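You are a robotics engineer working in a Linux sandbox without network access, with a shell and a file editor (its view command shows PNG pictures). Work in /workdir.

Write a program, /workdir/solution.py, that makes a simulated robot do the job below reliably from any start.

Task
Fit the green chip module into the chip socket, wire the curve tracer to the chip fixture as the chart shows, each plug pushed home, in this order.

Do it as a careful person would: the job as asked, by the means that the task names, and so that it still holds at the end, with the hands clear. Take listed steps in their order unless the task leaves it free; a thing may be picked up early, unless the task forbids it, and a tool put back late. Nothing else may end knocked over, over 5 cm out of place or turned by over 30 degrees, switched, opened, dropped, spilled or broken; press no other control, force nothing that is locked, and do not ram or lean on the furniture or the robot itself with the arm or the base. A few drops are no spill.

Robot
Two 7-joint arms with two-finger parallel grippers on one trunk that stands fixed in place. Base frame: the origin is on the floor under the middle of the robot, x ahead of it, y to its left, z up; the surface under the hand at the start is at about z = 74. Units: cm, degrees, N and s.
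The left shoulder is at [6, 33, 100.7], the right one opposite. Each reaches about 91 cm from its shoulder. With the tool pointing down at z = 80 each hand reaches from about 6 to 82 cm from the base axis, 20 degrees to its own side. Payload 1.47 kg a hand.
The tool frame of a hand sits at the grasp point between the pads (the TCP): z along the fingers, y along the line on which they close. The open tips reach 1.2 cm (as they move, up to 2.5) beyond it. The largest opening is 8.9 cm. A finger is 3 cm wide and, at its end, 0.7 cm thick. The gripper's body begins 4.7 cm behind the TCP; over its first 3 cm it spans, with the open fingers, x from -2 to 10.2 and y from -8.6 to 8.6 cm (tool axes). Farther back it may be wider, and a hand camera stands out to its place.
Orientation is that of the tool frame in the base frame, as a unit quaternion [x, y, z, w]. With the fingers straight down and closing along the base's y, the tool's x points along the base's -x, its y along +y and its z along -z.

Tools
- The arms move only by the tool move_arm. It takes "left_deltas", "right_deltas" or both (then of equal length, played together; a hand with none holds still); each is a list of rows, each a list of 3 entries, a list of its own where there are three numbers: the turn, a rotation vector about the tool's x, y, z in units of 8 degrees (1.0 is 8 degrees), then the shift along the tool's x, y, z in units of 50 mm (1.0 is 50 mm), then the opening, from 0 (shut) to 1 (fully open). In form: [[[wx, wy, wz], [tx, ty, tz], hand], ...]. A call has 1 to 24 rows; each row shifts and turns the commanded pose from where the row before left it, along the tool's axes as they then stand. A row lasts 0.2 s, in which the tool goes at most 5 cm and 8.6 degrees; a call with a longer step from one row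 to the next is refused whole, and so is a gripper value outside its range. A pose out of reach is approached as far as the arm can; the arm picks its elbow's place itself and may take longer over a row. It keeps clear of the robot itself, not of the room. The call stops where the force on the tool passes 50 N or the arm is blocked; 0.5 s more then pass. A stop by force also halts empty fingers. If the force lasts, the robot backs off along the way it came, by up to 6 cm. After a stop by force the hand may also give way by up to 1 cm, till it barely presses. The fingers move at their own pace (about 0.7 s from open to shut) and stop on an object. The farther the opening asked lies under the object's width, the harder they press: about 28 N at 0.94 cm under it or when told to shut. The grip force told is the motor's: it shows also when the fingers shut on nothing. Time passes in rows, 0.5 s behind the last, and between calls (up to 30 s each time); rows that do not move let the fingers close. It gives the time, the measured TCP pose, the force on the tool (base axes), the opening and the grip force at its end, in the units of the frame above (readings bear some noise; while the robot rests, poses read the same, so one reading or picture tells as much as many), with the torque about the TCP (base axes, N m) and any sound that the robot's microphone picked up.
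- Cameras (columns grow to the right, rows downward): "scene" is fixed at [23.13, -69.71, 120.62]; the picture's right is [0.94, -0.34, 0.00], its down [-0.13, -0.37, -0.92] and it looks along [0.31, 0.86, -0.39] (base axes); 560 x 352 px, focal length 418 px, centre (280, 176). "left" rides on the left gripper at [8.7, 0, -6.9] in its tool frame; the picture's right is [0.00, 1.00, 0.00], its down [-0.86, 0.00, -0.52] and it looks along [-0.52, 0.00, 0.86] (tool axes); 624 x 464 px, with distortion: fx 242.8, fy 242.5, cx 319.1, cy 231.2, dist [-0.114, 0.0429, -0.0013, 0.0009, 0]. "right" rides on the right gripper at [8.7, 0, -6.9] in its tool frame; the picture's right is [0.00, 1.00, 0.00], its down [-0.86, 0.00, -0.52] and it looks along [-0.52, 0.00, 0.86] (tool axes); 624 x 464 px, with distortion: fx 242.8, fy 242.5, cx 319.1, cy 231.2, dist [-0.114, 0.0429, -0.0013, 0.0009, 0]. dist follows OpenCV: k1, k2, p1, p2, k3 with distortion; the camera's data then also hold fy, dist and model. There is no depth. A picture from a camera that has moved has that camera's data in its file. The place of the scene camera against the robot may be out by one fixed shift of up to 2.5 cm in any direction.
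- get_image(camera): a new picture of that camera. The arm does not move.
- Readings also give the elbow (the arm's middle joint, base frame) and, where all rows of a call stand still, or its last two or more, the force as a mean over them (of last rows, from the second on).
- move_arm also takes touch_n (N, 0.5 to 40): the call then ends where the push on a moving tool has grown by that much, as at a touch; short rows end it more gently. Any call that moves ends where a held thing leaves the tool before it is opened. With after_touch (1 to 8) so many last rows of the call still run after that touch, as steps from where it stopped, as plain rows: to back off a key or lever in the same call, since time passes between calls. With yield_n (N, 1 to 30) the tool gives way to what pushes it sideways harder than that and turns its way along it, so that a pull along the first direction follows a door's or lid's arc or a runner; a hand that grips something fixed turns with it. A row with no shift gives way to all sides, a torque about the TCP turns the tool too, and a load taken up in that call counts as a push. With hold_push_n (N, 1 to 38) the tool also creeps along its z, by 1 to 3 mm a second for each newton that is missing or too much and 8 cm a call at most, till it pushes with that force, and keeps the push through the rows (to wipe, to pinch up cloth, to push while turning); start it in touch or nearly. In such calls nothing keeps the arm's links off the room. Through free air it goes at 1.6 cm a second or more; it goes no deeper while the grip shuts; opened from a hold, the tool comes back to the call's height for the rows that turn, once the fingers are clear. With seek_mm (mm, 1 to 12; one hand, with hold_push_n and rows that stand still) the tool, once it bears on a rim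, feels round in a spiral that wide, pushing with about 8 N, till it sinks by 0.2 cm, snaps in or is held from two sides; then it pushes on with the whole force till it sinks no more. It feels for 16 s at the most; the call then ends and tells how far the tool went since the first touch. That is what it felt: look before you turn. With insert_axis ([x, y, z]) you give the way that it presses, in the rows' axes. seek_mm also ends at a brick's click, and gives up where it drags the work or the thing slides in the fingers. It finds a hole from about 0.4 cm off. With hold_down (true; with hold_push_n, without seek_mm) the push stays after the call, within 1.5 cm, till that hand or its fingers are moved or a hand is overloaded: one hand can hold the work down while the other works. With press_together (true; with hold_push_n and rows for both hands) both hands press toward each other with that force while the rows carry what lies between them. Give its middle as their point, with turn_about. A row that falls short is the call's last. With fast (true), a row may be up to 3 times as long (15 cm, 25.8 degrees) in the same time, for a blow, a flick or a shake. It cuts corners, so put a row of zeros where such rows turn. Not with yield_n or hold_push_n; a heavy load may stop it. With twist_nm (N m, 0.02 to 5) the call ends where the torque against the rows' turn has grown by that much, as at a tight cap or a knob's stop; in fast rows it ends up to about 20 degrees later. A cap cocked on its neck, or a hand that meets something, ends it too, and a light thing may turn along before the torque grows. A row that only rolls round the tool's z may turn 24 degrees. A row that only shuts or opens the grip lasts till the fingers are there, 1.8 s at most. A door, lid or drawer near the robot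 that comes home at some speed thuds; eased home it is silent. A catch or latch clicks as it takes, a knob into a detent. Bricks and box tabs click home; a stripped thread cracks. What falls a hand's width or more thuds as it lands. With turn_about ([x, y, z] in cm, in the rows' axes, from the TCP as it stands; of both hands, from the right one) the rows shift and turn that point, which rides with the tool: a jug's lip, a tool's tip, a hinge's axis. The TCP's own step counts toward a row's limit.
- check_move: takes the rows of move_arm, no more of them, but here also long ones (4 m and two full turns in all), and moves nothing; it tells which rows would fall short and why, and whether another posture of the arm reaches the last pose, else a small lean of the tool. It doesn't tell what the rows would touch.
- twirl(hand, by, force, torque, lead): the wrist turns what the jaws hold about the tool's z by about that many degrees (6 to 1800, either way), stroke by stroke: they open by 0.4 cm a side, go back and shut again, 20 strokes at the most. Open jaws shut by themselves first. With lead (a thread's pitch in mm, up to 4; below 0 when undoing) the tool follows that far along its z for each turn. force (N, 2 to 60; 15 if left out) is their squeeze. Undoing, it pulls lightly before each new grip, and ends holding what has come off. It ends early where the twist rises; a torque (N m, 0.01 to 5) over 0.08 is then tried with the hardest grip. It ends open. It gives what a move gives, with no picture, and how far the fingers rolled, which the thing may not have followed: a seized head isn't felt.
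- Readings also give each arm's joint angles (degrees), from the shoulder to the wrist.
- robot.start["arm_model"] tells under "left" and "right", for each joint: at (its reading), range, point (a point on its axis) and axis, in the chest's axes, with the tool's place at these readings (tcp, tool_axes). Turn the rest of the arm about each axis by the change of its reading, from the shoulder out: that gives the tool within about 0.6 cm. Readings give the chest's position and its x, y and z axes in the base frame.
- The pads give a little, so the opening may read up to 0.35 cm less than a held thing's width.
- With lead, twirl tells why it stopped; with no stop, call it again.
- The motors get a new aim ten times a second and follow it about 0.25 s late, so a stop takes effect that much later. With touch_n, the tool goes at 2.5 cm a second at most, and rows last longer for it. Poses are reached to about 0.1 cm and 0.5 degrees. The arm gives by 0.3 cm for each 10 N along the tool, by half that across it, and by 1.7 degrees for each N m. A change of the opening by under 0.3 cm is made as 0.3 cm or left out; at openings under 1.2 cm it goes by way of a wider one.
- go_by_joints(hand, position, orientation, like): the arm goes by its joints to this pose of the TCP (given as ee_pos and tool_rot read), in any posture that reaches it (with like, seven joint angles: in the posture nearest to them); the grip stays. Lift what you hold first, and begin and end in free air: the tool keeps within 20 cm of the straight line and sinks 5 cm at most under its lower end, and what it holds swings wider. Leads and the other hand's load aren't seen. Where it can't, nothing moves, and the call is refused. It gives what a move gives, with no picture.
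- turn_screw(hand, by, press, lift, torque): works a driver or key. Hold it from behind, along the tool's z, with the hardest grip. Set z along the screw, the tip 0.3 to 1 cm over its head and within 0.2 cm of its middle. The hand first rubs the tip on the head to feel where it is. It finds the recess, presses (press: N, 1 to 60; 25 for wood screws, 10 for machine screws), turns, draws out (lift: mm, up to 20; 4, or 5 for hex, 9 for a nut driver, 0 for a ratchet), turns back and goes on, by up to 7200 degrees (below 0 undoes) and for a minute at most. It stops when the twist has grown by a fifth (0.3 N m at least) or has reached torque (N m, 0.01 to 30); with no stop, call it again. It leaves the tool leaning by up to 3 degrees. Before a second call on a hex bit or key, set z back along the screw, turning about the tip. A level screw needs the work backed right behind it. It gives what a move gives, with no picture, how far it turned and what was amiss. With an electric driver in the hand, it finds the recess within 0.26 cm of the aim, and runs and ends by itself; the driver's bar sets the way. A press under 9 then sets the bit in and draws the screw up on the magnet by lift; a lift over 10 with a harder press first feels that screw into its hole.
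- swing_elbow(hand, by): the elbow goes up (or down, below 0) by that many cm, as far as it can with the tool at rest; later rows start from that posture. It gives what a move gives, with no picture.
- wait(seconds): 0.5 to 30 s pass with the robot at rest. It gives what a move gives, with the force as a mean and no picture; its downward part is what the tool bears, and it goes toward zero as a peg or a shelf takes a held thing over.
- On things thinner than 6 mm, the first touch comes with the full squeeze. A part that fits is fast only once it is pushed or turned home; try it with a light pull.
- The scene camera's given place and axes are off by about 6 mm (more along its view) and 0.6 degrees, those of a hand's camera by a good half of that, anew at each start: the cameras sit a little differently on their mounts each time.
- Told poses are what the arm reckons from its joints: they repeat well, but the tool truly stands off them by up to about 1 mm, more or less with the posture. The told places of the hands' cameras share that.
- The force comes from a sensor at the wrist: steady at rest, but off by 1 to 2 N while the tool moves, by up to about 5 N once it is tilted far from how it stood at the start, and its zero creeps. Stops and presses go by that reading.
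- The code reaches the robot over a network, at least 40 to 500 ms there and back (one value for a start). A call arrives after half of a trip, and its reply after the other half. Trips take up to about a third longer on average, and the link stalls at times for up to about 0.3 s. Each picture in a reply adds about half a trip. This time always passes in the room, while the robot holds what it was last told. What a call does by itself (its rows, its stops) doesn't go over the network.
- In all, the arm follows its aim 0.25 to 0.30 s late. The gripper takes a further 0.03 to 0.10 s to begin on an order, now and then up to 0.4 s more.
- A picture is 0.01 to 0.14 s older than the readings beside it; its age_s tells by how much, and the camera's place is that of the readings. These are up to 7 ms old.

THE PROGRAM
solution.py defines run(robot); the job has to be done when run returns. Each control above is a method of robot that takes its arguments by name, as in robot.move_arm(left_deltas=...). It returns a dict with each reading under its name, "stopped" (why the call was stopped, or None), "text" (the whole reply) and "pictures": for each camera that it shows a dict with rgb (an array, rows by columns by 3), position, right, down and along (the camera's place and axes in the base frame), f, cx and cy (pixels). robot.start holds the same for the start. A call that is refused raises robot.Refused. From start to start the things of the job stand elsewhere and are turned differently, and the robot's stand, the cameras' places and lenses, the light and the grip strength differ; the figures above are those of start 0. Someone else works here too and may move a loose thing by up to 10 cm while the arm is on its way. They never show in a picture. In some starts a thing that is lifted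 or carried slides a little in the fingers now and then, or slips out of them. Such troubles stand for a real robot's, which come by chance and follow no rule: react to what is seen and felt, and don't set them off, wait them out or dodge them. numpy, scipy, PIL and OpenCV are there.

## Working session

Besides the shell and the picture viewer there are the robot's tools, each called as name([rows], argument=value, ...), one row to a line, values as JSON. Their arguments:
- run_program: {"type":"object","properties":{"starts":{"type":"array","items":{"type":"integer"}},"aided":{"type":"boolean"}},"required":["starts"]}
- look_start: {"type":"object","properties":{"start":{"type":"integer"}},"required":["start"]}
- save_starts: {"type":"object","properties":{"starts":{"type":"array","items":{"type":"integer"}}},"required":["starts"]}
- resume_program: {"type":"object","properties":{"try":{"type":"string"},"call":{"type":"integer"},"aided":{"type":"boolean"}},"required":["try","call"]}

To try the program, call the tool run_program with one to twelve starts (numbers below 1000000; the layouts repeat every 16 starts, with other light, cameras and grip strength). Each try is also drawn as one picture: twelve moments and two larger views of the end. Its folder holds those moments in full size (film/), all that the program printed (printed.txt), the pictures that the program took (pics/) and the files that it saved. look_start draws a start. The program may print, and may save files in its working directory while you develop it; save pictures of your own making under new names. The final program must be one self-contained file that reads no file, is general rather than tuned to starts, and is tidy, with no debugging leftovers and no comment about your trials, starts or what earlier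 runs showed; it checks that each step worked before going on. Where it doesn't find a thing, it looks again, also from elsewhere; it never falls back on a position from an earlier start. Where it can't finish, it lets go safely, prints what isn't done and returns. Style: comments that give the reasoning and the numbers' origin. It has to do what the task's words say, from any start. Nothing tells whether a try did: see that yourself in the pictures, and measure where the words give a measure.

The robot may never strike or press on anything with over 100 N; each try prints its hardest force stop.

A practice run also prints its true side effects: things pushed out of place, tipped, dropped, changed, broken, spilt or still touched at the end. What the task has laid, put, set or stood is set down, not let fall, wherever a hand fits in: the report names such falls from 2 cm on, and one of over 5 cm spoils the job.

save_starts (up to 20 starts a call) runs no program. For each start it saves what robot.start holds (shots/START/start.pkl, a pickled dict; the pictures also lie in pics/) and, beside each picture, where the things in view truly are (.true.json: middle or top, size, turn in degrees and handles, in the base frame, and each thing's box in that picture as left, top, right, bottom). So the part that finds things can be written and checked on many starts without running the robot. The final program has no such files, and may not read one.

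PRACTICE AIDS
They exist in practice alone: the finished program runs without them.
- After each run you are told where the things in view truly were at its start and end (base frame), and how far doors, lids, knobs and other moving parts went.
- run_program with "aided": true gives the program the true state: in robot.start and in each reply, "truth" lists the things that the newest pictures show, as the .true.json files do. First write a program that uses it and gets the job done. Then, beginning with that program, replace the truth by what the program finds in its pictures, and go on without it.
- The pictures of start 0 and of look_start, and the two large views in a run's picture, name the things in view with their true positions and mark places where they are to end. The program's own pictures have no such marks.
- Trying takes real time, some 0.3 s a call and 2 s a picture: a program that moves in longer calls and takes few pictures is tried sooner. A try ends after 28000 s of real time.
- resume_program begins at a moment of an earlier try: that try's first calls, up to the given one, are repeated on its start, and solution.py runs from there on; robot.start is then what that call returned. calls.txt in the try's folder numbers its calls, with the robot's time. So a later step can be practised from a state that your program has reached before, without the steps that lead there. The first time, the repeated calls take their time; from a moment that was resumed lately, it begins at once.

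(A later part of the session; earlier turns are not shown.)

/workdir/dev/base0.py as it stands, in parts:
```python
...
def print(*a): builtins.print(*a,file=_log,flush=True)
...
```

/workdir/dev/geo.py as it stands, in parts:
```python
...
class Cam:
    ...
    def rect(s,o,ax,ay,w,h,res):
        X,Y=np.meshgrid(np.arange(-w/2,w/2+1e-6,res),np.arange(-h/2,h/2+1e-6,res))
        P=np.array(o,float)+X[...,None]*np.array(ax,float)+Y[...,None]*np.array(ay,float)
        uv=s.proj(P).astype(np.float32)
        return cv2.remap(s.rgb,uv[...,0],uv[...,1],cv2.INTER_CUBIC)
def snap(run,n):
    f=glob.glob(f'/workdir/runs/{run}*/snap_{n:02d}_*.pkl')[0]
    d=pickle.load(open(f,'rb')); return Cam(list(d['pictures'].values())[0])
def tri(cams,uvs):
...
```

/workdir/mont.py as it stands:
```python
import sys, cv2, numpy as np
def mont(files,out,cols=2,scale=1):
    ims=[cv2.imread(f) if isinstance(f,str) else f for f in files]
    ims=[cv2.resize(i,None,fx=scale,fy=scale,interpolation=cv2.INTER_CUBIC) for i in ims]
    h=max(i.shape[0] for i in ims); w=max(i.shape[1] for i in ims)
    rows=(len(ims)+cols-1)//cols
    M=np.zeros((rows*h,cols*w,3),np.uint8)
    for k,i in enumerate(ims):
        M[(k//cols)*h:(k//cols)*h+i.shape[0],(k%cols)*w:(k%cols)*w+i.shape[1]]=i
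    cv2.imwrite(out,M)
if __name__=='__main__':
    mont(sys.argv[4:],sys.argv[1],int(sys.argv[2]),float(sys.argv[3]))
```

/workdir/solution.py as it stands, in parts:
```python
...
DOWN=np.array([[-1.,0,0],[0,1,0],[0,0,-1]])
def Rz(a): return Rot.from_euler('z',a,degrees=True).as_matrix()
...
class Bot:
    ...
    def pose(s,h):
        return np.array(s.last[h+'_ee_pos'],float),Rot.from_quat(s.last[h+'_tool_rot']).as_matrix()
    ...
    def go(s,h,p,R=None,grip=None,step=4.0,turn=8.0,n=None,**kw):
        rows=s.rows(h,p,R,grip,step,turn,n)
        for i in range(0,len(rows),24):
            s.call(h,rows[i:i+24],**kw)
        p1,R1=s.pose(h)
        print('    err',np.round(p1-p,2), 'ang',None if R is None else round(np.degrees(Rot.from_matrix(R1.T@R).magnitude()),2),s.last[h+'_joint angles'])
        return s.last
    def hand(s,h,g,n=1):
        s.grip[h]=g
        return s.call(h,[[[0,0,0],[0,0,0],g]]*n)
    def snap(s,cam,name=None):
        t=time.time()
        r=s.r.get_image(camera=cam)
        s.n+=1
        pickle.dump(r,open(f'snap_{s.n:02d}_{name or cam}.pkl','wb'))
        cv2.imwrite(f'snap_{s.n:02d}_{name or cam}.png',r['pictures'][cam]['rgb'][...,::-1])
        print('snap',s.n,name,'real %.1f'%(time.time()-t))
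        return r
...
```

run_program(starts=[16,17,18,19,20,21,22,23], aided=true)

```text
start 16: the program ran to its end; ended at 50 s after 34 calls; force stops 0; side effects: none; picture: runs/009_start16/film.png
truly, at the start (base frame, cm): green chip module middle [64.9, -23.2, 74.9], turned -63.0 degrees; chip socket top [62.2, -0.3, 82.2], turned -86.0 degrees; blue test lead middle [36.0, 7.6, 74.2]; blue test plug middle [36.1, 34.6, 74.6], turned 0.0 degrees; blue test plug middle [35.8, -19.5, 74.6], turned 179.0 degrees; red test lead middle [41.4, 22.1, 74.2]; red test plug middle [39.4, 49.1, 74.6], turned -176.0 degrees; red test plug middle [43.6, -4.8, 74.6], turned 5.0 degrees; green test lead middle [56.0, 22.0, 74.2]; green test plug middle [57.9, 48.4, 74.6], turned 178.0 degrees; green test plug middle [53.4, -4.0, 74.6], turned 14.0 degrees; black test lead middle [51.6, 10.0, 74.2]; black test plug middle [51.8, 37.0, 74.6], turned 168.0 degrees; black test plug middle [51.7, -17.1, 74.6], turned 19.0 degrees; yellow test lead middle [55.4, 15.0, 74.3]; yellow test plug middle [55.2, 42.1, 74.6], turned 177.0 degrees
truly, at the end (base frame, cm): green chip module middle [64.9, -23.2, 74.9], turned -63.0 degrees; chip socket top [62.2, -0.3, 82.2], turned -86.0 degrees; blue test lead middle [36.0, 7.6, 74.2]; blue test plug middle [36.1, 34.6, 74.6], turned 0.0 degrees; blue test plug middle [35.8, -19.5, 74.6], turned 179.0 degrees; red test lead middle [41.4, 22.1, 74.2]; red test plug middle [39.4, 49.1, 74.6], turned -176.0 degrees; red test plug middle [43.6, -4.8, 74.6], turned 5.0 degrees; green test lead middle [56.0, 22.0, 74.2]; green test plug middle [57.9, 48.4, 74.6], turned 178.0 degrees; green test plug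 middle [53.4, -4.0, 74.6], turned 14.0 degrees; black test lead middle [51.6, 10.0, 74.2]; black test plug middle [51.8, 37.0, 74.6], turned 168.0 degrees; black test plug middle [51.7, -17.1, 74.6], turned 19.0 degrees; yellow test lead middle [55.4, 15.0, 74.3]; yellow test plug middle [55.2, 42.1, 74.6], turned 177.0 degrees

start 17: the program ran to its end; ended at 44 s after 34 calls; force stops 0; side effects: none; picture: runs/009_start17/film.png
truly, at the start (base frame, cm): green chip module middle [45.3, -36.5, 74.9], turned 54.0 degrees; chip socket top [57.3, -10.0, 82.2], turned -92.0 degrees; blue test lead middle [37.7, 13.0, 74.3]; blue test plug middle [35.1, 39.8, 74.6], turned 11.0 degrees; blue test plug middle [39.9, -14.0, 74.6], turned -165.0 degrees; red test lead middle [33.0, 4.5, 74.2]; red test plug middle [34.8, 31.5, 74.6], turned 179.0 degrees; red test plug middle [30.7, -22.4, 74.6], turned -4.0 degrees; green test lead middle [40.0, -2.7, 74.2]; green test plug middle [41.8, 24.3, 74.6], turned 175.0 degrees; green test plug middle [38.3, -29.7, 74.6], turned -2.0 degrees; black test lead middle [48.9, -8.1, 74.2]; black test plug middle [45.7, 18.8, 74.6], turned 165.0 degrees; black test plug middle [52.4, -34.9, 74.6], turned 147.0 degrees; yellow test lead middle [49.1, 12.9, 74.2]; yellow test plug middle [47.7, 39.9, 74.6], turned 5.0 degrees
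truly, at the end (base frame, cm): green chip module middle [45.3, -36.5, 74.9], turned 54.0 degrees; chip socket top [57.3, -10.0, 82.2], turned -92.0 degrees; blue test lead middle [37.7, 13.0, 74.3]; blue test plug middle [35.1, 39.8, 74.6], turned 11.0 degrees; blue test plug middle [39.9, -14.0, 74.6], turned -165.0 degrees; red test lead middle [33.0, 4.5, 74.2]; red test plug middle [34.8, 31.5, 74.6], turned 179.0 degrees; red test plug middle [30.7, -22.4, 74.6], turned -4.0 degrees; green test lead middle [40.0, -2.7, 74.2]; green test plug middle [41.8, 24.3, 74.6], turned 175.0 degrees; green test plug middle [38.3, -29.7, 74.6], turned -2.0 degrees; black test lead middle [48.9, -8.1, 74.2]; black test plug middle [45.7, 18.8, 74.6], turned 165.0 degrees; black test plug middle [52.4, -34.9, 74.6], turned 147.0 degrees; yellow test lead middle [49.1, 12.9, 74.2]; yellow test plug middle [47.7, 39.9, 74.6], turned 5.0 degrees

start 18: the program ran to its end; ended at 43 s after 34 calls; force stops 0; side effects: none; picture: runs/009_start18/film.png
truly, at the start (base frame, cm): green chip module middle [44.0, -26.9, 74.9], turned 145.0 degrees; chip socket top [63.9, -2.2, 82.2], turned -90.0 degrees; blue test lead middle [46.3, 24.0, 74.2]; blue test plug middle [47.1, 51.0, 74.6], turned -5.0 degrees; blue test plug middle [43.8, -2.9, 74.6], turned 175.0 degrees; red test lead middle [39.1, 14.1, 74.2]; red test plug middle [36.0, 41.0, 74.6], turned -174.0 degrees; red test plug middle [42.4, -12.8, 74.6], turned 7.0 degrees; green test lead middle [45.1, 11.6, 74.3]; green test plug middle [45.3, 37.9, 74.6], turned -17.0 degrees; green test plug middle [45.7, -15.3, 74.6], turned 179.0 degrees; black test lead middle [51.3, 10.5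, 74.2]; black test plug middle [51.8, 37.5, 74.6], turned 172.0 degrees; black test plug middle [50.7, -16.5, 74.6], turned 39.0 degrees; yellow test lead middle [58.8, 3.1, 74.2]; yellow test plug middle [56.9, 30.1, 74.6], turned 47.0 degrees
truly, at the end (base frame, cm): green chip module middle [44.0, -26.9, 74.9], turned 145.0 degrees; chip socket top [63.9, -2.2, 82.2], turned -90.0 degrees; blue test lead middle [46.3, 24.0, 74.2]; blue test plug middle [43.8, -2.9, 74.6], turned 175.0 degrees; red test lead middle [39.1, 14.1, 74.2]; red test plug middle [36.0, 41.0, 74.6], turned -174.0 degrees; red test plug middle [42.4, -12.8, 74.6], turned 7.0 degrees; green test lead middle [45.1, 11.6, 74.3]; green test plug middle [45.3, 37.9, 74.6], turned -17.0 degrees; green test plug middle [45.7, -15.3, 74.6], turned 179.0 degrees; black test lead middle [51.3, 10.5, 74.2]; black test plug middle [51.8, 37.5, 74.6], turned 172.0 degrees; black test plug middle [50.7, -16.5, 74.6], turned 39.0 degrees; yellow test lead middle [58.8, 3.1, 74.2]; yellow test plug middle [56.9, 30.1, 74.6], turned 47.0 degrees; yellow test plug middle [60.6, -23.9, 74.6], turned -179.0 degrees

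start 19: the program ran to its end; ended at 42 s after 34 calls; force stops 0; side effects: none; picture: runs/009_start19/film.png
truly, at the start (base frame, cm): green chip module middle [60.3, -32.2, 74.9], turned 6.0 degrees; chip socket top [62.0, -14.6, 82.3], turned -92.0 degrees; blue test lead middle [38.1, 6.7, 74.2]; blue test plug middle [37.0, 33.7, 74.6], turned 3.0 degrees; blue test plug middle [39.0, -20.3, 74.6], turned -178.0 degrees; red test lead middle [50.9, 7.2, 74.3]; red test plug middle [47.9, 33.5, 74.6], turned -5.0 degrees; red test plug middle [53.0, -19.2, 74.6], turned 179.0 degrees; green test lead middle [49.8, -10.1, 74.3]; green test plug middle [45.5, 15.8, 74.6], turned -7.0 degrees; green test plug middle [54.3, -36.5, 74.6], turned -170.0 degrees; black test lead middle [50.3, -1.9, 74.2]; black test plug middle [51.7, 25.1, 74.6], turned -174.0 degrees; black test plug middle [48.5, -28.8, 74.6], turned 4.0 degrees; yellow test lead middle [60.0, -14.0, 74.2]; yellow test plug middle [56.5, 12.9, 74.6], turned 52.0 degrees
truly, at the end (base frame, cm): green chip module middle [60.3, -32.2, 74.9], turned 6.0 degrees; chip socket top [62.0, -14.6, 82.3], turned -92.0 degrees; blue test lead middle [38.1, 6.7, 74.2]; blue test plug middle [37.0, 33.7, 74.6], turned 3.0 degrees; blue test plug middle [39.0, -20.3, 74.6], turned -178.0 degrees; red test lead middle [50.9, 7.2, 74.3]; red test plug middle [47.9, 33.5, 74.6], turned -5.0 degrees; red test plug middle [53.0, -19.2, 74.6], turned 179.0 degrees; green test lead middle [49.8, -10.1, 74.3]; green test plug middle [45.5, 15.8, 74.6], turned -7.0 degrees; green test plug middle [54.3, -36.5, 74.6], turned -170.0 degrees; black test lead middle [50.3, -1.9, 74.2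]; black test plug middle [51.7, 25.1, 74.6], turned -174.0 degrees; black test plug middle [48.5, -28.8, 74.6], turned 4.0 degrees; yellow test lead middle [60.0, -14.0, 74.2]; yellow test plug middle [56.5, 12.9, 74.6], turned 52.0 degrees

start 20: the program ran to its end; ended at 41 s after 34 calls; force stops 0; side effects: none; picture: runs/009_start20/film.png
truly, at the start (base frame, cm): green chip module middle [72.5, -33.8, 74.9], turned 0.0 degrees; chip socket top [68.9, -11.5, 82.2], turned -90.0 degrees; blue test lead middle [42.8, 10.6, 74.2]; blue test plug middle [42.9, 37.7, 74.6], turned 0.0 degrees; blue test plug middle [42.5, -16.4, 74.6], turned 179.0 degrees; red test lead middle [49.3, -9.1, 74.3]; red test plug middle [49.1, 17.8, 74.6], turned 178.0 degrees; red test plug middle [49.0, -36.0, 74.6], turned 1.0 degrees; green test lead middle [51.2, 3.2, 74.3]; green test plug middle [50.8, 29.9, 74.6], turned 179.0 degrees; green test plug middle [49.8, -23.6, 74.6], turned -4.0 degrees; black test lead middle [55.3, -2.1, 74.2]; black test plug middle [57.2, 24.9, 74.6], turned 169.0 degrees; black test plug middle [53.4, -29.1, 74.6], turned 38.0 degrees; yellow test lead middle [59.8, 5.9, 74.2]; yellow test plug middle [58.8, 32.9, 74.6], turned 6.0 degrees
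truly, at the end (base frame, cm): green chip module middle [72.5, -33.8, 74.9], turned 0.0 degrees; chip socket top [68.9, -11.5, 82.2], turned -90.0 degrees; blue test lead middle [42.8, 10.6, 74.2]; blue test plug middle [42.9, 37.7, 74.6], turned 0.0 degrees; blue test plug middle [42.5, -16.4, 74.6], turned 179.0 degrees; red test lead middle [49.3, -9.1, 74.3]; red test plug middle [49.1, 17.8, 74.6], turned 178.0 degrees; red test plug middle [49.0, -36.0, 74.6], turned 1.0 degrees; green test lead middle [51.2, 3.2, 74.3]; green test plug middle [50.8, 29.9, 74.6], turned 179.0 degrees; green test plug middle [49.8, -23.6, 74.6], turned -4.0 degrees; black test lead middle [55.3, -2.1, 74.2]; black test plug middle [57.2, 24.9, 74.6], turned 169.0 degrees; black test plug middle [53.4, -29.1, 74.6], turned 38.0 degrees; yellow test lead middle [59.8, 5.9, 74.2]; yellow test plug middle [58.8, 32.9, 74.6], turned 6.0 degrees

start 21: the program ran to its end; ended at 48 s after 34 calls; force stops 0; side effects: none; picture: runs/009_start21/film.png
truly, at the start (base frame, cm): green chip module middle [43.6, -23.3, 74.9], turned 41.0 degrees; chip socket top [56.5, 2.8, 82.2], turned -92.0 degrees; blue test lead middle [38.0, 28.1, 74.2]; blue test plug middle [43.2, 54.6, 74.6], turned -11.0 degrees; blue test plug middle [32.7, 1.6, 74.6], turned 168.0 degrees; red test lead middle [33.7, 15.1, 74.2]; red test plug middle [36.5, 42.0, 74.6], turned 174.0 degrees; red test plug middle [31.1, -11.8, 74.6], turned -5.0 degrees; green test lead middle [45.3, 8.5, 74.3]; green test plug middle [41.8, 34.9, 74.6], turned 176.0 degrees; green test plug middle [49.3, -18.1, 74.6], turned 8.0 degrees; black test lead middle [43.4, 17.3, 74.2]; black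 test plug middle [46.0, 44.1, 74.6], turned 170.0 degrees; black test plug middle [41.0, -9.6, 74.6], turned 31.0 degrees; yellow test lead middle [51.8, 26.1, 74.2]; yellow test plug middle [54.6, 53.0, 74.6], turned 2.0 degrees
truly, at the end (base frame, cm): green chip module middle [43.6, -23.3, 74.9], turned 41.0 degrees; chip socket top [56.5, 2.8, 82.2], turned -92.0 degrees; blue test lead middle [38.0, 28.1, 74.2]; blue test plug middle [43.2, 54.6, 74.6], turned -11.0 degrees; blue test plug middle [32.7, 1.6, 74.6], turned 168.0 degrees; red test lead middle [33.7, 15.1, 74.2]; red test plug middle [36.5, 42.0, 74.6], turned 174.0 degrees; red test plug middle [31.1, -11.8, 74.6], turned -5.0 degrees; green test lead middle [45.3, 8.5, 74.3]; green test plug middle [41.8, 34.9, 74.6], turned 176.0 degrees; green test plug middle [49.3, -18.1, 74.6], turned 8.0 degrees; black test lead middle [43.4, 17.3, 74.2]; black test plug middle [46.0, 44.1, 74.6], turned 170.0 degrees; black test plug middle [41.0, -9.6, 74.6], turned 31.0 degrees; yellow test lead middle [51.8, 26.1, 74.2]; yellow test plug middle [54.6, 53.0, 74.6], turned 2.0 degrees

start 22: the program ran to its end; ended at 55 s after 34 calls; force stops 0; side effects: none; picture: runs/009_start22/film.png
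truly, at the start (base frame, cm): green chip module middle [59.2, -18.3, 74.9], turned 72.0 degrees; chip socket top [62.3, -0.6, 82.2], turned -94.0 degrees; blue test lead middle [36.4, 2.2, 74.2]; blue test plug middle [36.5, 29.2, 74.6], turned 0.0 degrees; blue test plug middle [36.2, -24.9, 74.6], turned 179.0 degrees; red test lead middle [39.9, 10.2, 74.3]; red test plug middle [42.9, 37.0, 74.6], turned -25.0 degrees; red test plug middle [38.4, -16.8, 74.6], turned 177.0 degrees; green test lead middle [43.0, 20.3, 74.2]; green test plug middle [39.9, 47.2, 74.6], turned -177.0 degrees; green test plug middle [46.2, -6.5, 74.6], turned 12.0 degrees; black test lead middle [51.9, 4.9, 74.2]; black test plug middle [52.6, 31.8, 74.6], turned 129.0 degrees; black test plug middle [51.4, -22.1, 74.6], turned 177.0 degrees; yellow test lead middle [49.2, 11.7, 74.3]; yellow test plug middle [49.2, 38.3, 74.6], turned 4.0 degrees
truly, at the end (base frame, cm): green chip module middle [59.2, -18.3, 74.9], turned 72.0 degrees; chip socket top [62.3, -0.6, 82.2], turned -94.0 degrees; blue test lead middle [36.4, 2.2, 74.2]; blue test plug middle [36.5, 29.2, 74.6], turned 0.0 degrees; blue test plug middle [36.2, -24.9, 74.6], turned 179.0 degrees; red test lead middle [39.9, 10.2, 74.3]; red test plug middle [42.9, 37.0, 74.6], turned -25.0 degrees; red test plug middle [38.4, -16.8, 74.6], turned 177.0 degrees; green test lead middle [43.0, 20.3, 74.2]; green test plug middle [39.9, 47.2, 74.6], turned -177.0 degrees; green test plug middle [46.2, -6.5, 74.6], turned 12.0 degrees; black test lead middle [51.9, 4.9, 74.2]; black test plug middle [52.6, 31.8, 74.6], turned 129.0 degrees; black test plug middle [51.4, -22.1, 74.6], turned 177.0 degrees; yellow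 test lead middle [49.2, 11.7, 74.3]; yellow test plug middle [49.2, 38.3, 74.6], turned 4.0 degrees

start 23: the program ran to its end; ended at 46 s after 34 calls; force stops 0; side effects: none; picture: runs/009_start23/film.png
truly, at the start (base frame, cm): green chip module middle [63.1, -33.6, 74.9], turned -43.0 degrees; chip socket top [63.1, -7.1, 82.2], turned -91.0 degrees; blue test lead middle [38.0, 4.9, 74.2]; blue test plug middle [37.7, 32.0, 74.6], turned 0.0 degrees; blue test plug middle [38.2, -22.1, 74.6], turned 180.0 degrees; red test lead middle [39.6, 13.5, 74.2]; red test plug middle [38.2, 40.5, 74.6], turned -177.0 degrees; red test plug middle [41.1, -13.5, 74.6], turned 4.0 degrees; green test lead middle [45.1, 4.0, 74.2]; green test plug middle [45.3, 31.0, 74.6], turned 179.0 degrees; green test plug middle [45.0, -23.0, 74.6], turned 2.0 degrees; black test lead middle [51.2, 12.3, 74.2]; black test plug middle [51.6, 39.4, 74.6], turned 172.0 degrees; black test plug middle [50.8, -14.7, 74.6], turned 41.0 degrees; yellow test lead middle [54.2, 4.9, 74.2]; yellow test plug middle [56.9, 31.8, 74.6], turned -2.0 degrees
truly, at the end (base frame, cm): green chip module middle [63.1, -33.6, 74.9], turned -43.0 degrees; chip socket top [63.1, -7.1, 82.2], turned -91.0 degrees; blue test lead middle [38.0, 4.9, 74.2]; blue test plug middle [37.7, 32.0, 74.6], turned 0.0 degrees; blue test plug middle [38.2, -22.1, 74.6], turned 180.0 degrees; red test lead middle [39.6, 13.5, 74.2]; red test plug middle [38.2, 40.5, 74.6], turned -177.0 degrees; red test plug middle [41.1, -13.5, 74.6], turned 4.0 degrees; green test lead middle [45.1, 4.0, 74.2]; green test plug middle [45.3, 31.0, 74.6], turned 179.0 degrees; green test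 plug middle [45.0, -23.0, 74.6], turned 2.0 degrees; black test lead middle [51.2, 12.3, 74.2]; black test plug middle [51.6, 39.4, 74.6], turned 172.0 degrees; black test plug middle [50.8, -14.7, 74.6], turned 41.0 degrees; yellow test lead middle [54.2, 4.9, 74.2]; yellow test plug middle [56.9, 31.8, 74.6], turned -2.0 degrees
```

```bash
cd /workdir; grep -h -E "joints|REFUSED|err" runs/009_start16/log.txt | cut -c1-150; grep -h -E "REFUSED|stop [^N]" runs/009_start*/log.txt | cut -c1-200; python3 mont.py v/m.png 3 0.75 $(ls runs/009_start19/snap*.png | head -12)
```

```text
joints right 3.6 [36.0, -12.02, 96.03] [75.9, -40.4, -27.3, 157.2, -60.6, 52.6, -92.8] [4.6, -48.62, 125.99] None
joints left 7.1 [35.98, 24.03, 96.01] [58.1, -68.2, -32.4, 169.9, -63.1, 58.2, -114.6] [-5.23, 56.2, 115.69] None
    err [0.06 0.03 0.06] ang 0.42 [75.7, 11.5, -39.2, 131.0, -49.7, 16.0, -99.3]
    err [-0.02  0.1   0.12] ang 0.55 [49.5, 26.4, -14.6, 104.1, 8.8, 50.5, -153.6]
    err [-0.15 -0.   -0.12] ang 0.38 [43.9, 7.9, -17.3, 104.2, 2.5, 67.9, -158.1]
    err [-0.01 -0.02 -0.05] ang 0.47 [71.7, -32.9, -69.9, 153.5, -92.2, 30.0, -99.4]
    err [ 0.   -0.04  0.03] ang 0.43 [102.2, -37.8, -94.3, 132.0, -47.6, 55.4, -137.6]
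    err [-0.04 -0.09  0.  ] ang 0.47 [81.5, -40.4, -69.4, 120.5, -38.5, 78.7, -149.8]
    err [ 0.02 -0.04  0.01] ang 0.21 [43.0, -11.1, -14.0, 122.5, -27.0, 38.7, -138.9]
    err [0.05 0.02 0.15] ang 0.16 [38.4, 39.4, -12.9, 67.8, 8.6, 73.7, -158.2]
    err [-0.08  0.17 -0.11] ang 0.16 [30.1, 15.5, -19.4, 94.7, 5.5, 70.8, -174.5]
    err [-0.1   0.05  0.02] ang 0.27 [-33.8, 42.0, 60.7, 87.1, -37.8, 73.3, -175.4]
    err [ 0.08 -0.14 -0.03] ang 0.14 [-27.1, 13.9, 49.2, 120.5, -13.6, 51.0, -60.0]
    err [ 0.04 -0.04  0.02] ang 0.48 [-34.2, 19.6, 70.4, 102.9, -19.5, 71.0, -142.6]
    err [-0.02  0.03 -0.04] ang 0.27 [108.4, -27.4, -111.6, 116.4, -30.8, 57.0, -77.8]
    err [0.03 0.05 0.02] ang 0.49 [100.7, -19.4, -101.5, 126.3, -24.2, 52.0, -75.8]
    err [ 0.05 -0.06  0.01] ang 0.48 [81.8, -40.3, -69.8, 120.2, -38.3, 78.9, -150.3]
```

View /workdir/v/m.png

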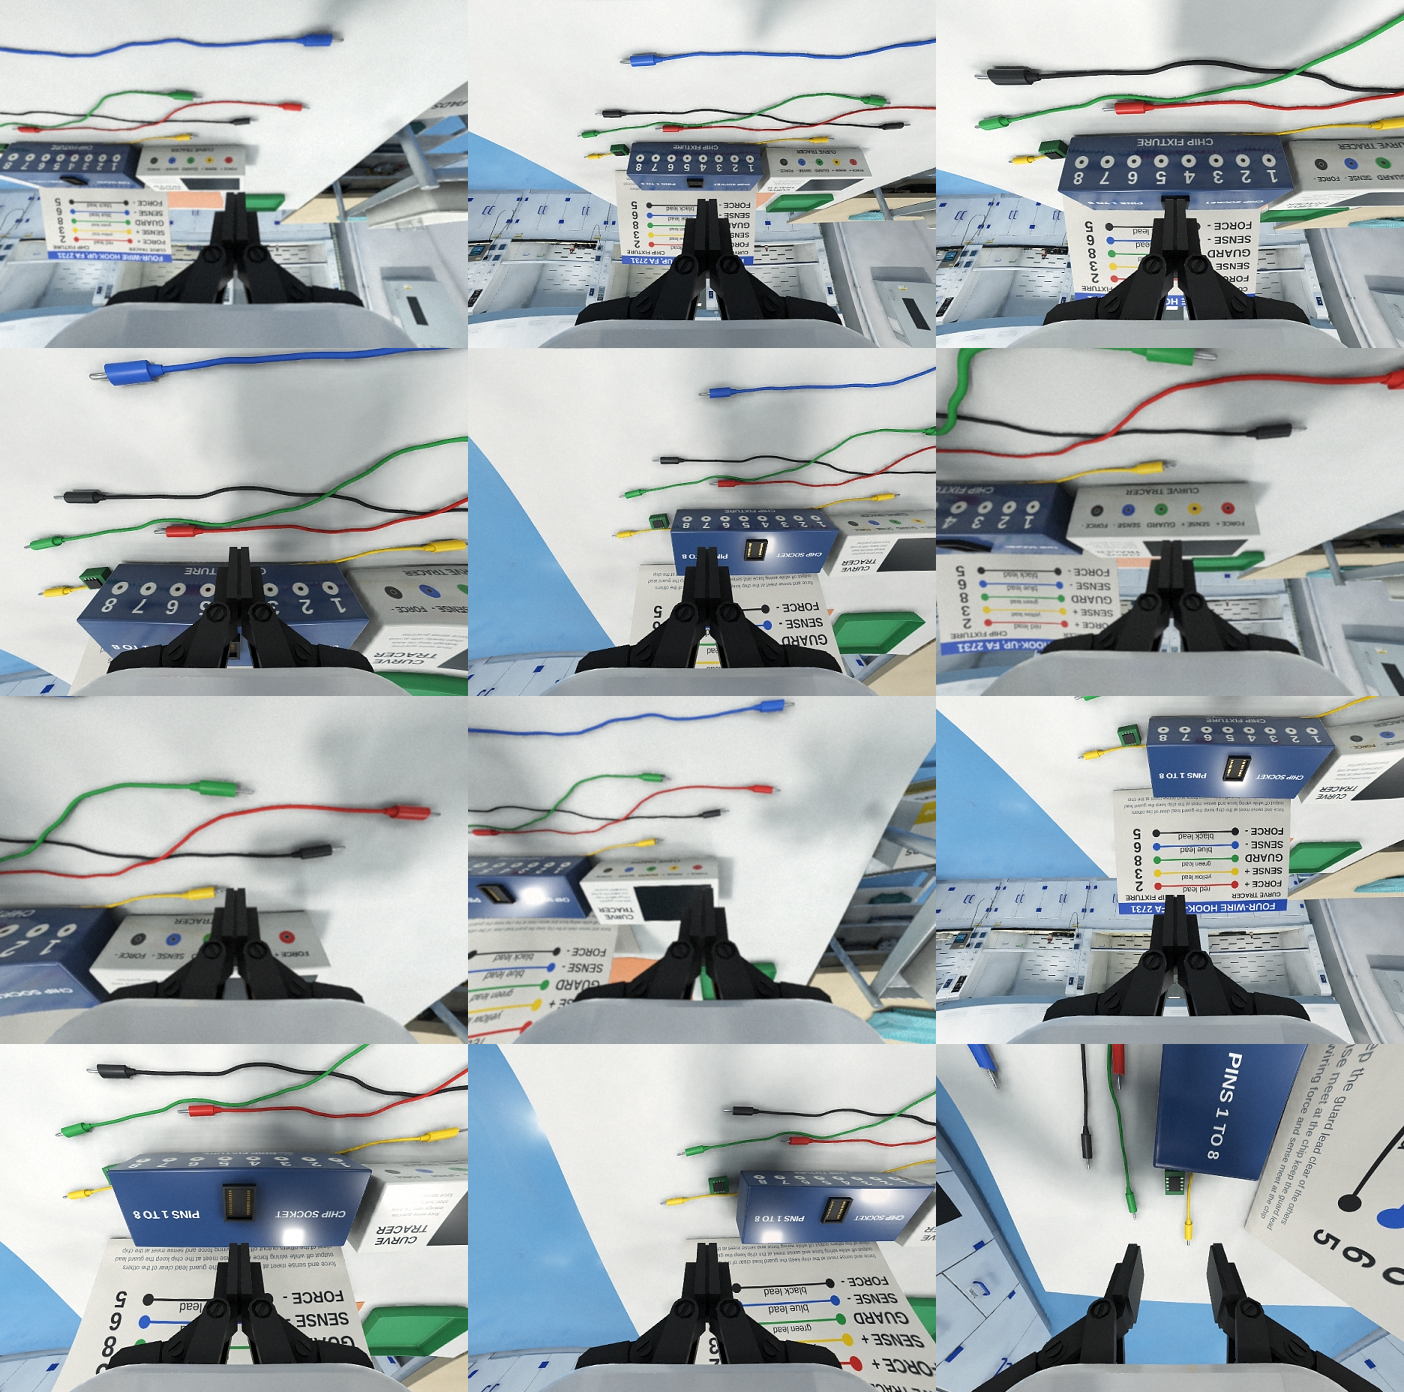

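```bash
cd /workdir; cat >> solution.py <<'E'
    if abs(S[0]-52.8)<0.2 or abs(S[1]-4.3)<0.2 or True:
        if robot.start['truth'][0]['centre'][0]<60:
            b.go('left',[40,35,100],DOWN)
            for a,g in ((-20,2.2),(-110,2.2),(-110,4.5),(-110,8.89)):
                b.go('right',[34,-38,96],Rz(a)@DOWN,grip=g/8.89); b.hand('right',g/8.89); r=b.snap('scene','prof')
                pickle.dump(b.pose('right'),open(f'pose_{b.n:02d}.pkl','wb'))
E
```

```text
(no output)
```

run_program(starts=[24,25,26,27,28,29,30,31], aided=true)

```text
start 24: the program ran to its end; ended at 76 s after 47 calls; force stops 0; side effects: none; picture: runs/010_start24/film.png
truly, at the start (base frame, cm): green chip module middle [46.5, -37.1, 74.9], turned -67.0 degrees; chip socket top [67.0, -11.2, 82.2], turned -93.0 degrees; blue test lead middle [51.9, 13.2, 74.3]; blue test plug middle [55.2, 40.0, 74.6], turned -5.0 degrees; blue test plug middle [47.1, -13.4, 74.6], turned 171.0 degrees; red test lead middle [45.1, 14.1, 74.2]; red test plug middle [44.5, 41.1, 74.6], turned -179.0 degrees; red test plug middle [45.8, -12.9, 74.6], turned 0.0 degrees; green test lead middle [48.7, 3.6, 74.2]; green test plug middle [46.4, 30.6, 74.6], turned -177.0 degrees; green test plug middle [50.9, -23.3, 74.6], turned 8.0 degrees; black test lead middle [54.0, -5.4, 74.2]; black test plug middle [53.9, 21.6, 74.6], turned 170.0 degrees; black test plug middle [54.2, -32.5, 74.6], turned 53.0 degrees; yellow test lead middle [59.2, -0.5, 74.2]; yellow test plug middle [58.8, 26.5, 74.6], turned 5.0 degrees
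truly, at the end (base frame, cm): green chip module middle [46.5, -37.1, 74.9], turned -67.0 degrees; chip socket top [67.0, -11.2, 82.2], turned -93.0 degrees; blue test lead middle [51.9, 13.2, 74.3]; blue test plug middle [55.2, 40.0, 74.6], turned -5.0 degrees; blue test plug middle [47.1, -13.4, 74.6], turned 171.0 degrees; red test lead middle [45.1, 14.1, 74.2]; red test plug middle [44.5, 41.1, 74.6], turned -179.0 degrees; red test plug middle [45.8, -12.9, 74.6], turned 0.0 degrees; green test lead middle [48.7, 3.6, 74.2]; green test plug middle [46.4, 30.6, 74.6], turned -177.0 degrees; green test plug middle [50.9, -23.3, 74.6], turned 8.0 degrees; black test lead middle [54.0, -5.4, 74.2]; black test plug middle [53.9, 21.6, 74.6], turned 170.0 degrees; black test plug middle [54.2, -32.5, 74.6], turned 53.0 degrees; yellow test lead middle [59.2, -0.5, 74.2]; yellow test plug middle [58.8, 26.5, 74.6], turned 5.0 degrees

start 25: the program ran to its end; ended at 54 s after 47 calls; force stops 0; side effects: none; picture: runs/010_start25/film.png
truly, at the start (base frame, cm): green chip module middle [47.4, -39.4, 74.9], turned 44.0 degrees; chip socket top [56.9, -12.3, 82.2], turned -88.0 degrees; blue test lead middle [34.1, 3.1, 74.2]; blue test plug middle [33.7, 30.2, 74.6], turned 1.0 degrees; blue test plug middle [34.4, -23.9, 74.6], turned -179.0 degrees; red test lead middle [40.0, 10.6, 74.2]; red test plug middle [45.1, 37.1, 74.6], turned 169.0 degrees; red test plug middle [35.1, -15.6, 74.6], turned -2.0 degrees; green test lead middle [39.6, 4.5, 74.3]; green test plug middle [38.4, 31.4, 74.6], turned -178.0 degrees; green test plug middle [40.3, -22.5, 74.6], turned 2.0 degrees; black test lead middle [45.1, -1.6, 74.2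]; black test plug middle [44.3, 25.4, 74.6], turned 172.0 degrees; black test plug middle [45.9, -28.6, 74.6], turned 54.0 degrees; yellow test lead middle [50.8, 3.1, 74.2]; yellow test plug middle [51.3, 30.1, 74.6], turned 3.0 degrees
truly, at the end (base frame, cm): green chip module middle [47.4, -39.4, 74.9], turned 44.0 degrees; chip socket top [56.9, -12.3, 82.2], turned -88.0 degrees; blue test lead middle [34.1, 3.1, 74.2]; blue test plug middle [33.7, 30.2, 74.6], turned 1.0 degrees; blue test plug middle [34.4, -23.9, 74.6], turned -179.0 degrees; red test lead middle [40.0, 10.6, 74.2]; red test plug middle [45.1, 37.1, 74.6], turned 169.0 degrees; red test plug middle [35.1, -15.6, 74.6], turned -2.0 degrees; green test lead middle [39.6, 4.5, 74.3]; green test plug middle [38.4, 31.4, 74.6], turned -178.0 degrees; green test plug middle [40.3, -22.5, 74.6], turned 2.0 degrees; black test lead middle [45.1, -1.6, 74.2]; black test plug middle [44.3, 25.4, 74.6], turned 172.0 degrees; black test plug middle [45.9, -28.6, 74.6], turned 54.0 degrees; yellow test lead middle [50.8, 3.1, 74.2]; yellow test plug middle [51.3, 30.1, 74.6], turned 3.0 degrees

start 26: the program ran to its end; ended at 75 s after 47 calls; force stops 0; side effects: none; picture: runs/010_start26/film.png
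truly, at the start (base frame, cm): green chip module middle [58.7, -25.3, 74.9], turned -64.0 degrees; chip socket top [68.0, -2.0, 82.2], turned -87.0 degrees; blue test lead middle [43.0, 11.8, 74.2]; blue test plug middle [43.7, 38.8, 74.6], turned -1.0 degrees; blue test plug middle [42.1, -15.2, 74.6], turned 178.0 degrees; red test lead middle [46.5, 22.5, 74.2]; red test plug middle [47.4, 49.6, 74.6], turned 178.0 degrees; red test plug middle [45.9, -4.5, 74.6], turned -1.0 degrees; green test lead middle [48.4, 10.2, 74.2]; green test plug middle [50.6, 37.1, 74.6], turned 175.0 degrees; green test plug middle [46.4, -16.8, 74.6], turned -2.0 degrees; black test lead middle [61.1, 2.2, 74.2]; black test plug middle [55.2, 27.8, 74.6], turned 2.0 degrees; black test plug middle [65.9, -24.1, 74.6], turned -169.0 degrees; yellow test lead middle [57.3, 18.9, 74.3]; yellow test plug middle [56.9, 45.8, 74.6], turned -178.0 degrees
truly, at the end (base frame, cm): green chip module middle [58.7, -25.3, 74.9], turned -64.0 degrees; blue test lead middle [43.0, 11.8, 74.2]; blue test plug middle [43.7, 38.8, 74.6], turned -1.0 degrees; blue test plug middle [42.1, -15.2, 74.6], turned 178.0 degrees; red test lead middle [46.5, 22.5, 74.2]; red test plug middle [47.4, 49.6, 74.6], turned 178.0 degrees; red test plug middle [45.9, -4.5, 74.6], turned -1.0 degrees; green test lead middle [48.4, 10.2, 74.2]; green test plug middle [50.6, 37.1, 74.6], turned 175.0 degrees; green test plug middle [46.4, -16.8, 74.6], turned -2.0 degrees; black test lead middle [61.1, 2.2, 74.2]; black test plug middle [55.2, 27.8, 74.6], turned 2.0 degrees; black test plug middle [65.9, -24.1, 74.6], turned -169.0 degrees; yellow test lead middle [57.3, 18.9, 74.3]; yellow test plug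 middle [56.9, 45.8, 74.6], turned -178.0 degrees; yellow test plug middle [58.7, -8.0, 74.6], turned 8.0 degrees

start 27: the program ran to its end; ended at 64 s after 47 calls; force stops 0; side effects: none; picture: runs/010_start27/film.png
truly, at the start (base frame, cm): green chip module middle [55.9, -37.5, 74.9], turned -163.0 degrees; chip socket top [67.7, -11.0, 82.2], turned -87.0 degrees; blue test lead middle [43.5, -1.1, 74.2]; blue test plug middle [43.8, 25.9, 74.6], turned 0.0 degrees; blue test plug middle [43.1, -28.2, 74.6], turned 179.0 degrees; red test lead middle [48.0, 7.7, 74.2]; red test plug middle [47.6, 34.7, 74.6], turned -180.0 degrees; red test plug middle [48.5, -19.4, 74.6], turned 2.0 degrees; green test lead middle [51.3, 14.4, 74.2]; green test plug middle [50.6, 41.4, 74.6], turned -180.0 degrees; green test plug middle [52.1, -12.7, 74.6], turned 4.0 degrees; black test lead middle [55.1, -1.7, 74.2]; black test plug middle [54.6, 25.3, 74.6], turned 175.0 degrees; black test plug middle [55.6, -28.8, 74.6], turned 41.0 degrees; yellow test lead middle [62.6, 14.8, 74.2]; yellow test plug middle [65.2, 41.7, 74.6], turned -1.0 degrees
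truly, at the end (base frame, cm): green chip module middle [55.9, -37.5, 74.9], turned -163.0 degrees; chip socket top [67.7, -11.0, 82.2], turned -87.0 degrees; blue test lead middle [43.5, -1.1, 74.2]; blue test plug middle [43.8, 25.9, 74.6], turned 0.0 degrees; blue test plug middle [43.1, -28.2, 74.6], turned 179.0 degrees; red test lead middle [48.0, 7.7, 74.2]; red test plug middle [47.6, 34.7, 74.6], turned -180.0 degrees; green test lead middle [51.3, 14.4, 74.2]; black test lead middle [55.1, -1.7, 74.2]; black test plug middle [54.6, 25.3, 74.6], turned 175.0 degrees; black test plug middle [55.6, -28.8, 74.6], turned 41.0 degrees; yellow test lead middle [62.6, 14.8, 74.2]; yellow test plug middle [65.2, 41.7, 74.6], turned -1.0 degrees; yellow test plug middle [59.9, -12.1, 74.6], turned 172.0 degrees; curve tracer middle [70.5, 18.5, 78.0], turned -90.0 degrees

start 28: the program ran to its end; ended at 62 s after 47 calls; force stops 0; side effects: none; picture: runs/010_start28/film.png
truly, at the start (base frame, cm): green chip module middle [51.3, -20.0, 74.9], turned 8.0 degrees; chip socket top [52.8, -1.5, 82.2], turned -88.0 degrees; blue test lead middle [31.1, 26.5, 74.2]; blue test plug middle [31.0, 53.3, 74.6], turned -3.0 degrees; blue test plug middle [29.0, -0.1, 74.6], turned 172.0 degrees; red test lead middle [28.3, 9.0, 74.3]; red test plug middle [32.4, 35.4, 74.7], turned -20.0 degrees; red test plug middle [26.7, -17.9, 74.6], turned 174.0 degrees; green test lead middle [41.6, 3.2, 74.3]; green test plug middle [41.4, 29.6, 74.6], turned 172.0 degrees; green test plug middle [40.3, -23.3, 74.6], turned 3.0 degrees; black test lead middle [36.1, 16.9, 74.3]; black test plug middle [32.3, 43.4, 74.6], turned 13.0 degrees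; black test plug middle [41.8, -9.0, 74.6], turned -167.0 degrees; yellow test lead middle [41.0, 12.6, 74.2]; yellow test plug middle [44.2, 39.3, 74.6], turned -3.0 degrees
truly, at the end (base frame, cm): green chip module middle [51.3, -20.0, 74.9], turned 8.0 degrees; blue test lead middle [31.1, 26.5, 74.2]; blue test plug middle [31.0, 53.3, 74.6], turned -3.0 degrees; blue test plug middle [29.0, -0.1, 74.6], turned 172.0 degrees; red test lead middle [28.3, 9.0, 74.3]; red test plug middle [32.4, 35.4, 74.7], turned -20.0 degrees; red test plug middle [26.7, -17.9, 74.6], turned 174.0 degrees; green test lead middle [41.6, 3.2, 74.3]; green test plug middle [41.4, 29.6, 74.6], turned 172.0 degrees; green test plug middle [40.3, -23.3, 74.6], turned 3.0 degrees; black test lead middle [36.1, 16.9, 74.3]; black test plug middle [32.3, 43.4, 74.6], turned 13.0 degrees; black test plug middle [41.8, -9.0, 74.6], turned -167.0 degrees; yellow test lead middle [41.0, 12.6, 74.2]; yellow test plug middle [44.2, 39.3, 74.6], turned -3.0 degrees; yellow test plug middle [37.5, -14.2, 74.6], turned 175.0 degrees

start 29: the program ran to its end; ended at 65 s after 47 calls; force stops 0; side effects: none; picture: runs/010_start29/film.png
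truly, at the start (base frame, cm): green chip module middle [52.1, -15.9, 74.9], turned -29.0 degrees; chip socket top [61.8, -1.7, 82.2], turned -92.0 degrees; blue test lead middle [40.1, 22.8, 74.2]; blue test plug middle [43.7, 49.6, 74.6], turned -7.0 degrees; blue test plug middle [36.3, -4.0, 74.6], turned 172.0 degrees; red test lead middle [42.3, 11.7, 74.3]; red test plug middle [41.2, 38.7, 74.6], turned -1.0 degrees; red test plug middle [43.4, -15.3, 74.6], turned -178.0 degrees; green test lead middle [41.8, 9.7, 74.2]; green test plug middle [46.2, 36.3, 74.6], turned 171.0 degrees; green test plug middle [38.0, -16.9, 74.6], turned -8.0 degrees; black test lead middle [51.3, 18.2, 74.2]; black test plug middle [52.3, 45.2, 74.6], turned 171.0 degrees; black test plug middle [50.2, -8.8, 74.6], turned 38.0 degrees; yellow test lead middle [56.8, 21.4, 74.2]; yellow test plug middle [59.1, 48.4, 74.6], turned -1.0 degrees
truly, at the end (base frame, cm): green chip module middle [52.1, -15.9, 74.9], turned -29.0 degrees; chip socket top [61.8, -1.7, 82.2], turned -92.0 degrees; blue test lead middle [40.1, 22.8, 74.2]; blue test plug middle [43.7, 49.6, 74.6], turned -7.0 degrees; blue test plug middle [36.3, -4.0, 74.6], turned 172.0 degrees; red test lead middle [42.3, 11.7, 74.3]; red test plug middle [41.2, 38.7, 74.6], turned -1.0 degrees; red test plug middle [43.4, -15.3, 74.6], turned -178.0 degrees; green test lead middle [41.8, 9.7, 74.2]; green test plug middle [46.2, 36.3, 74.6], turned 171.0 degrees; green test plug middle [38.0, -16.9, 74.6], turned -8.0 degrees; black test lead middle [51.3, 18.2, 74.2]; black test plug middle [52.3, 45.2, 74.6], turned 171.0 degrees; black test plug middle [50.2, -8.8, 74.6], turned 38.0 degrees; yellow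 test lead middle [56.8, 21.4, 74.2]; yellow test plug middle [59.1, 48.4, 74.6], turned -1.0 degrees

start 30: the program ran to its end; ended at 59 s after 47 calls; force stops 0; side effects: none; picture: runs/010_start30/film.png
truly, at the start (base frame, cm): green chip module middle [36.3, -11.9, 74.9], turned -76.0 degrees; chip socket top [61.9, 4.2, 82.3], turned -89.0 degrees; blue test lead middle [42.0, 31.1, 74.3]; blue test plug middle [46.8, 57.6, 74.6], turned -9.0 degrees; blue test plug middle [37.4, 4.5, 74.6], turned 169.0 degrees; red test lead middle [42.0, 11.1, 74.2]; red test plug middle [40.6, 38.0, 74.6], turned 12.0 degrees; red test plug middle [41.1, -15.9, 74.6], turned 178.0 degrees; green test lead middle [51.5, 8.1, 74.2]; green test plug middle [48.0, 34.9, 74.6], turned -174.0 degrees; green test plug middle [55.0, -18.8, 74.6], turned 10.0 degrees; black test lead middle [47.4, 21.3, 74.2]; black test plug middle [46.8, 48.3, 74.6], turned 171.0 degrees; black test plug middle [47.9, -5.7, 74.6], turned 55.0 degrees; yellow test lead middle [61.6, 11.2, 74.2]; yellow test plug middle [57.2, 37.8, 74.6], turned 10.0 degrees
truly, at the end (base frame, cm): blue test lead middle [42.0, 31.1, 74.3]; blue test plug middle [46.8, 57.6, 74.6], turned -9.0 degrees; red test lead middle [42.0, 11.1, 74.2]; red test plug middle [40.6, 38.0, 74.6], turned 12.0 degrees; green test lead middle [51.5, 8.1, 74.2]; green test plug middle [48.0, 34.9, 74.6], turned -174.0 degrees; black test lead middle [47.4, 21.3, 74.2]; black test plug middle [46.8, 48.3, 74.6], turned 171.0 degrees; yellow test lead middle [61.6, 11.2, 74.2]; yellow test plug middle [57.2, 37.8, 74.6], turned 10.0 degrees; yellow test plug middle [65.9, -15.5, 74.7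], turned 169.0 degrees; curve tracer middle [65.5, 33.5, 78.0], turned -90.0 degrees; chip fixture middle [63.4, 4.3, 78.5], turned -89.0 degrees

start 31: the program ran to its end; ended at 41 s after 34 calls; force stops 0; side effects: none; picture: runs/010_start31/film.png
truly, at the start (base frame, cm): green chip module middle [71.0, -16.1, 74.9], turned -44.0 degrees; chip socket top [67.8, 4.1, 82.2], turned -94.0 degrees; blue test lead middle [43.1, 14.8, 74.2]; blue test plug middle [44.3, 41.8, 74.6], turned -2.0 degrees; blue test plug middle [41.7, -12.2, 74.6], turned 177.0 degrees; red test lead middle [54.9, 8.0, 74.2]; red test plug middle [53.3, 35.0, 74.6], turned -177.0 degrees; red test plug middle [56.8, -19.0, 74.6], turned 4.0 degrees; green test lead middle [48.7, 15.3, 74.2]; green test plug middle [50.2, 42.3, 74.6], turned 176.0 degrees; green test plug middle [47.3, -11.8, 74.6], turned -1.0 degrees; black test lead middle [59.7, 8.9, 74.2]; black test plug middle [57.4, 35.8, 74.6], turned 177.0 degrees; black test plug middle [62.1, -18.1, 74.6], turned 53.0 degrees; yellow test lead middle [56.6, 20.2, 74.2]; yellow test plug middle [53.7, 47.1, 74.6], turned 11.0 degrees
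truly, at the end (base frame, cm): green chip module middle [71.0, -16.1, 74.9], turned -44.0 degrees; chip socket top [67.8, 4.1, 82.2], turned -94.0 degrees; blue test lead middle [43.1, 14.8, 74.2]; blue test plug middle [44.3, 41.8, 74.6], turned -2.0 degrees; blue test plug middle [41.7, -12.2, 74.6], turned 177.0 degrees; red test lead middle [54.9, 8.0, 74.2]; red test plug middle [53.3, 35.0, 74.6], turned -177.0 degrees; red test plug middle [56.8, -19.0, 74.6], turned 4.0 degrees; green test lead middle [48.7, 15.3, 74.2]; green test plug middle [50.2, 42.3, 74.6], turned 176.0 degrees; green test plug middle [47.3, -11.8, 74.6], turned -1.0 degrees; black test lead middle [59.7, 8.9, 74.2]; black test plug middle [57.4, 35.8, 74.6], turned 177.0 degrees; black test plug middle [62.1, -18.1, 74.6], turned 53.0 degrees; yellow test lead middle [56.6, 20.2, 74.2]; yellow test plug middle [53.7, 47.1, 74.6], turned 11.0 degrees
```

```bash
cd /workdir; cat > dev/prof.py <<'E'
import sys,pickle,glob,numpy as np,cv2
sys.path.insert(0,'dev'); sys.path.insert(0,'.')
from geo import *; from mont import mont
run='runs/010_start25'
ims=[]
for f in sorted(glob.glob(run+'/snap_*_prof.pkl')):
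    n=f.split('snap_')[1][:2]; p,R=pickle.load(open(f'{run}/pose_{n}.pkl','rb'))
    c=Cam(pickle.load(open(f,'rb'))['pictures']['scene'])
    ax=R[:,0] if not ims else R[:,1]
    res=0.06; w,h=24,26
    im=c.rect(p-R[:,2]*9+(ax*3 if not ims else 0),ax,R[:,2],w,h,res)
    im=(255*(im/255.)**0.6).astype(np.uint8)
    for x in range(-12,13,2):
        u=int((x+w/2)/res); x0=x+(3 if not ims else 0)
        if u<im.shape[1]: im[::5,u]=(255,0,255); cv2.putText(im,str(x0),(u-6,im.shape[0]-4),0,.35,(255,0,0))
    for z in range(-22,5,2):
        v=int((z+9+h/2)/res)
        if v<im.shape[0]: im[v,::5]=(255,0,255); cv2.putText(im,str(z),(0,v),0,.35,(255,0,0))
    ims.append(im[...,::-1].copy())
mont(ims,'v/m.png',4,1)
d=pickle.load(open(run+'/snap_01_frontL.pkl','rb'))
for t in d['truth']:
    if 'plug' not in t['name'] and 'lead' not in t['name']: print(t)
E
python3 dev/prof.py
```

```text
{'name': 'green chip module', 'centre': [47.4, -39.4, 74.9], 'size': [2.6, 3.4, 1.9], 'yaw': 44.0, 'tilt': 0, 'foot_top_z': [74.0, 75.9]}
{'name': 'chip socket', 'top': [56.9, -12.3, 82.2], 'size': [2.7, 3.5], 'yaw': -88.0}
```

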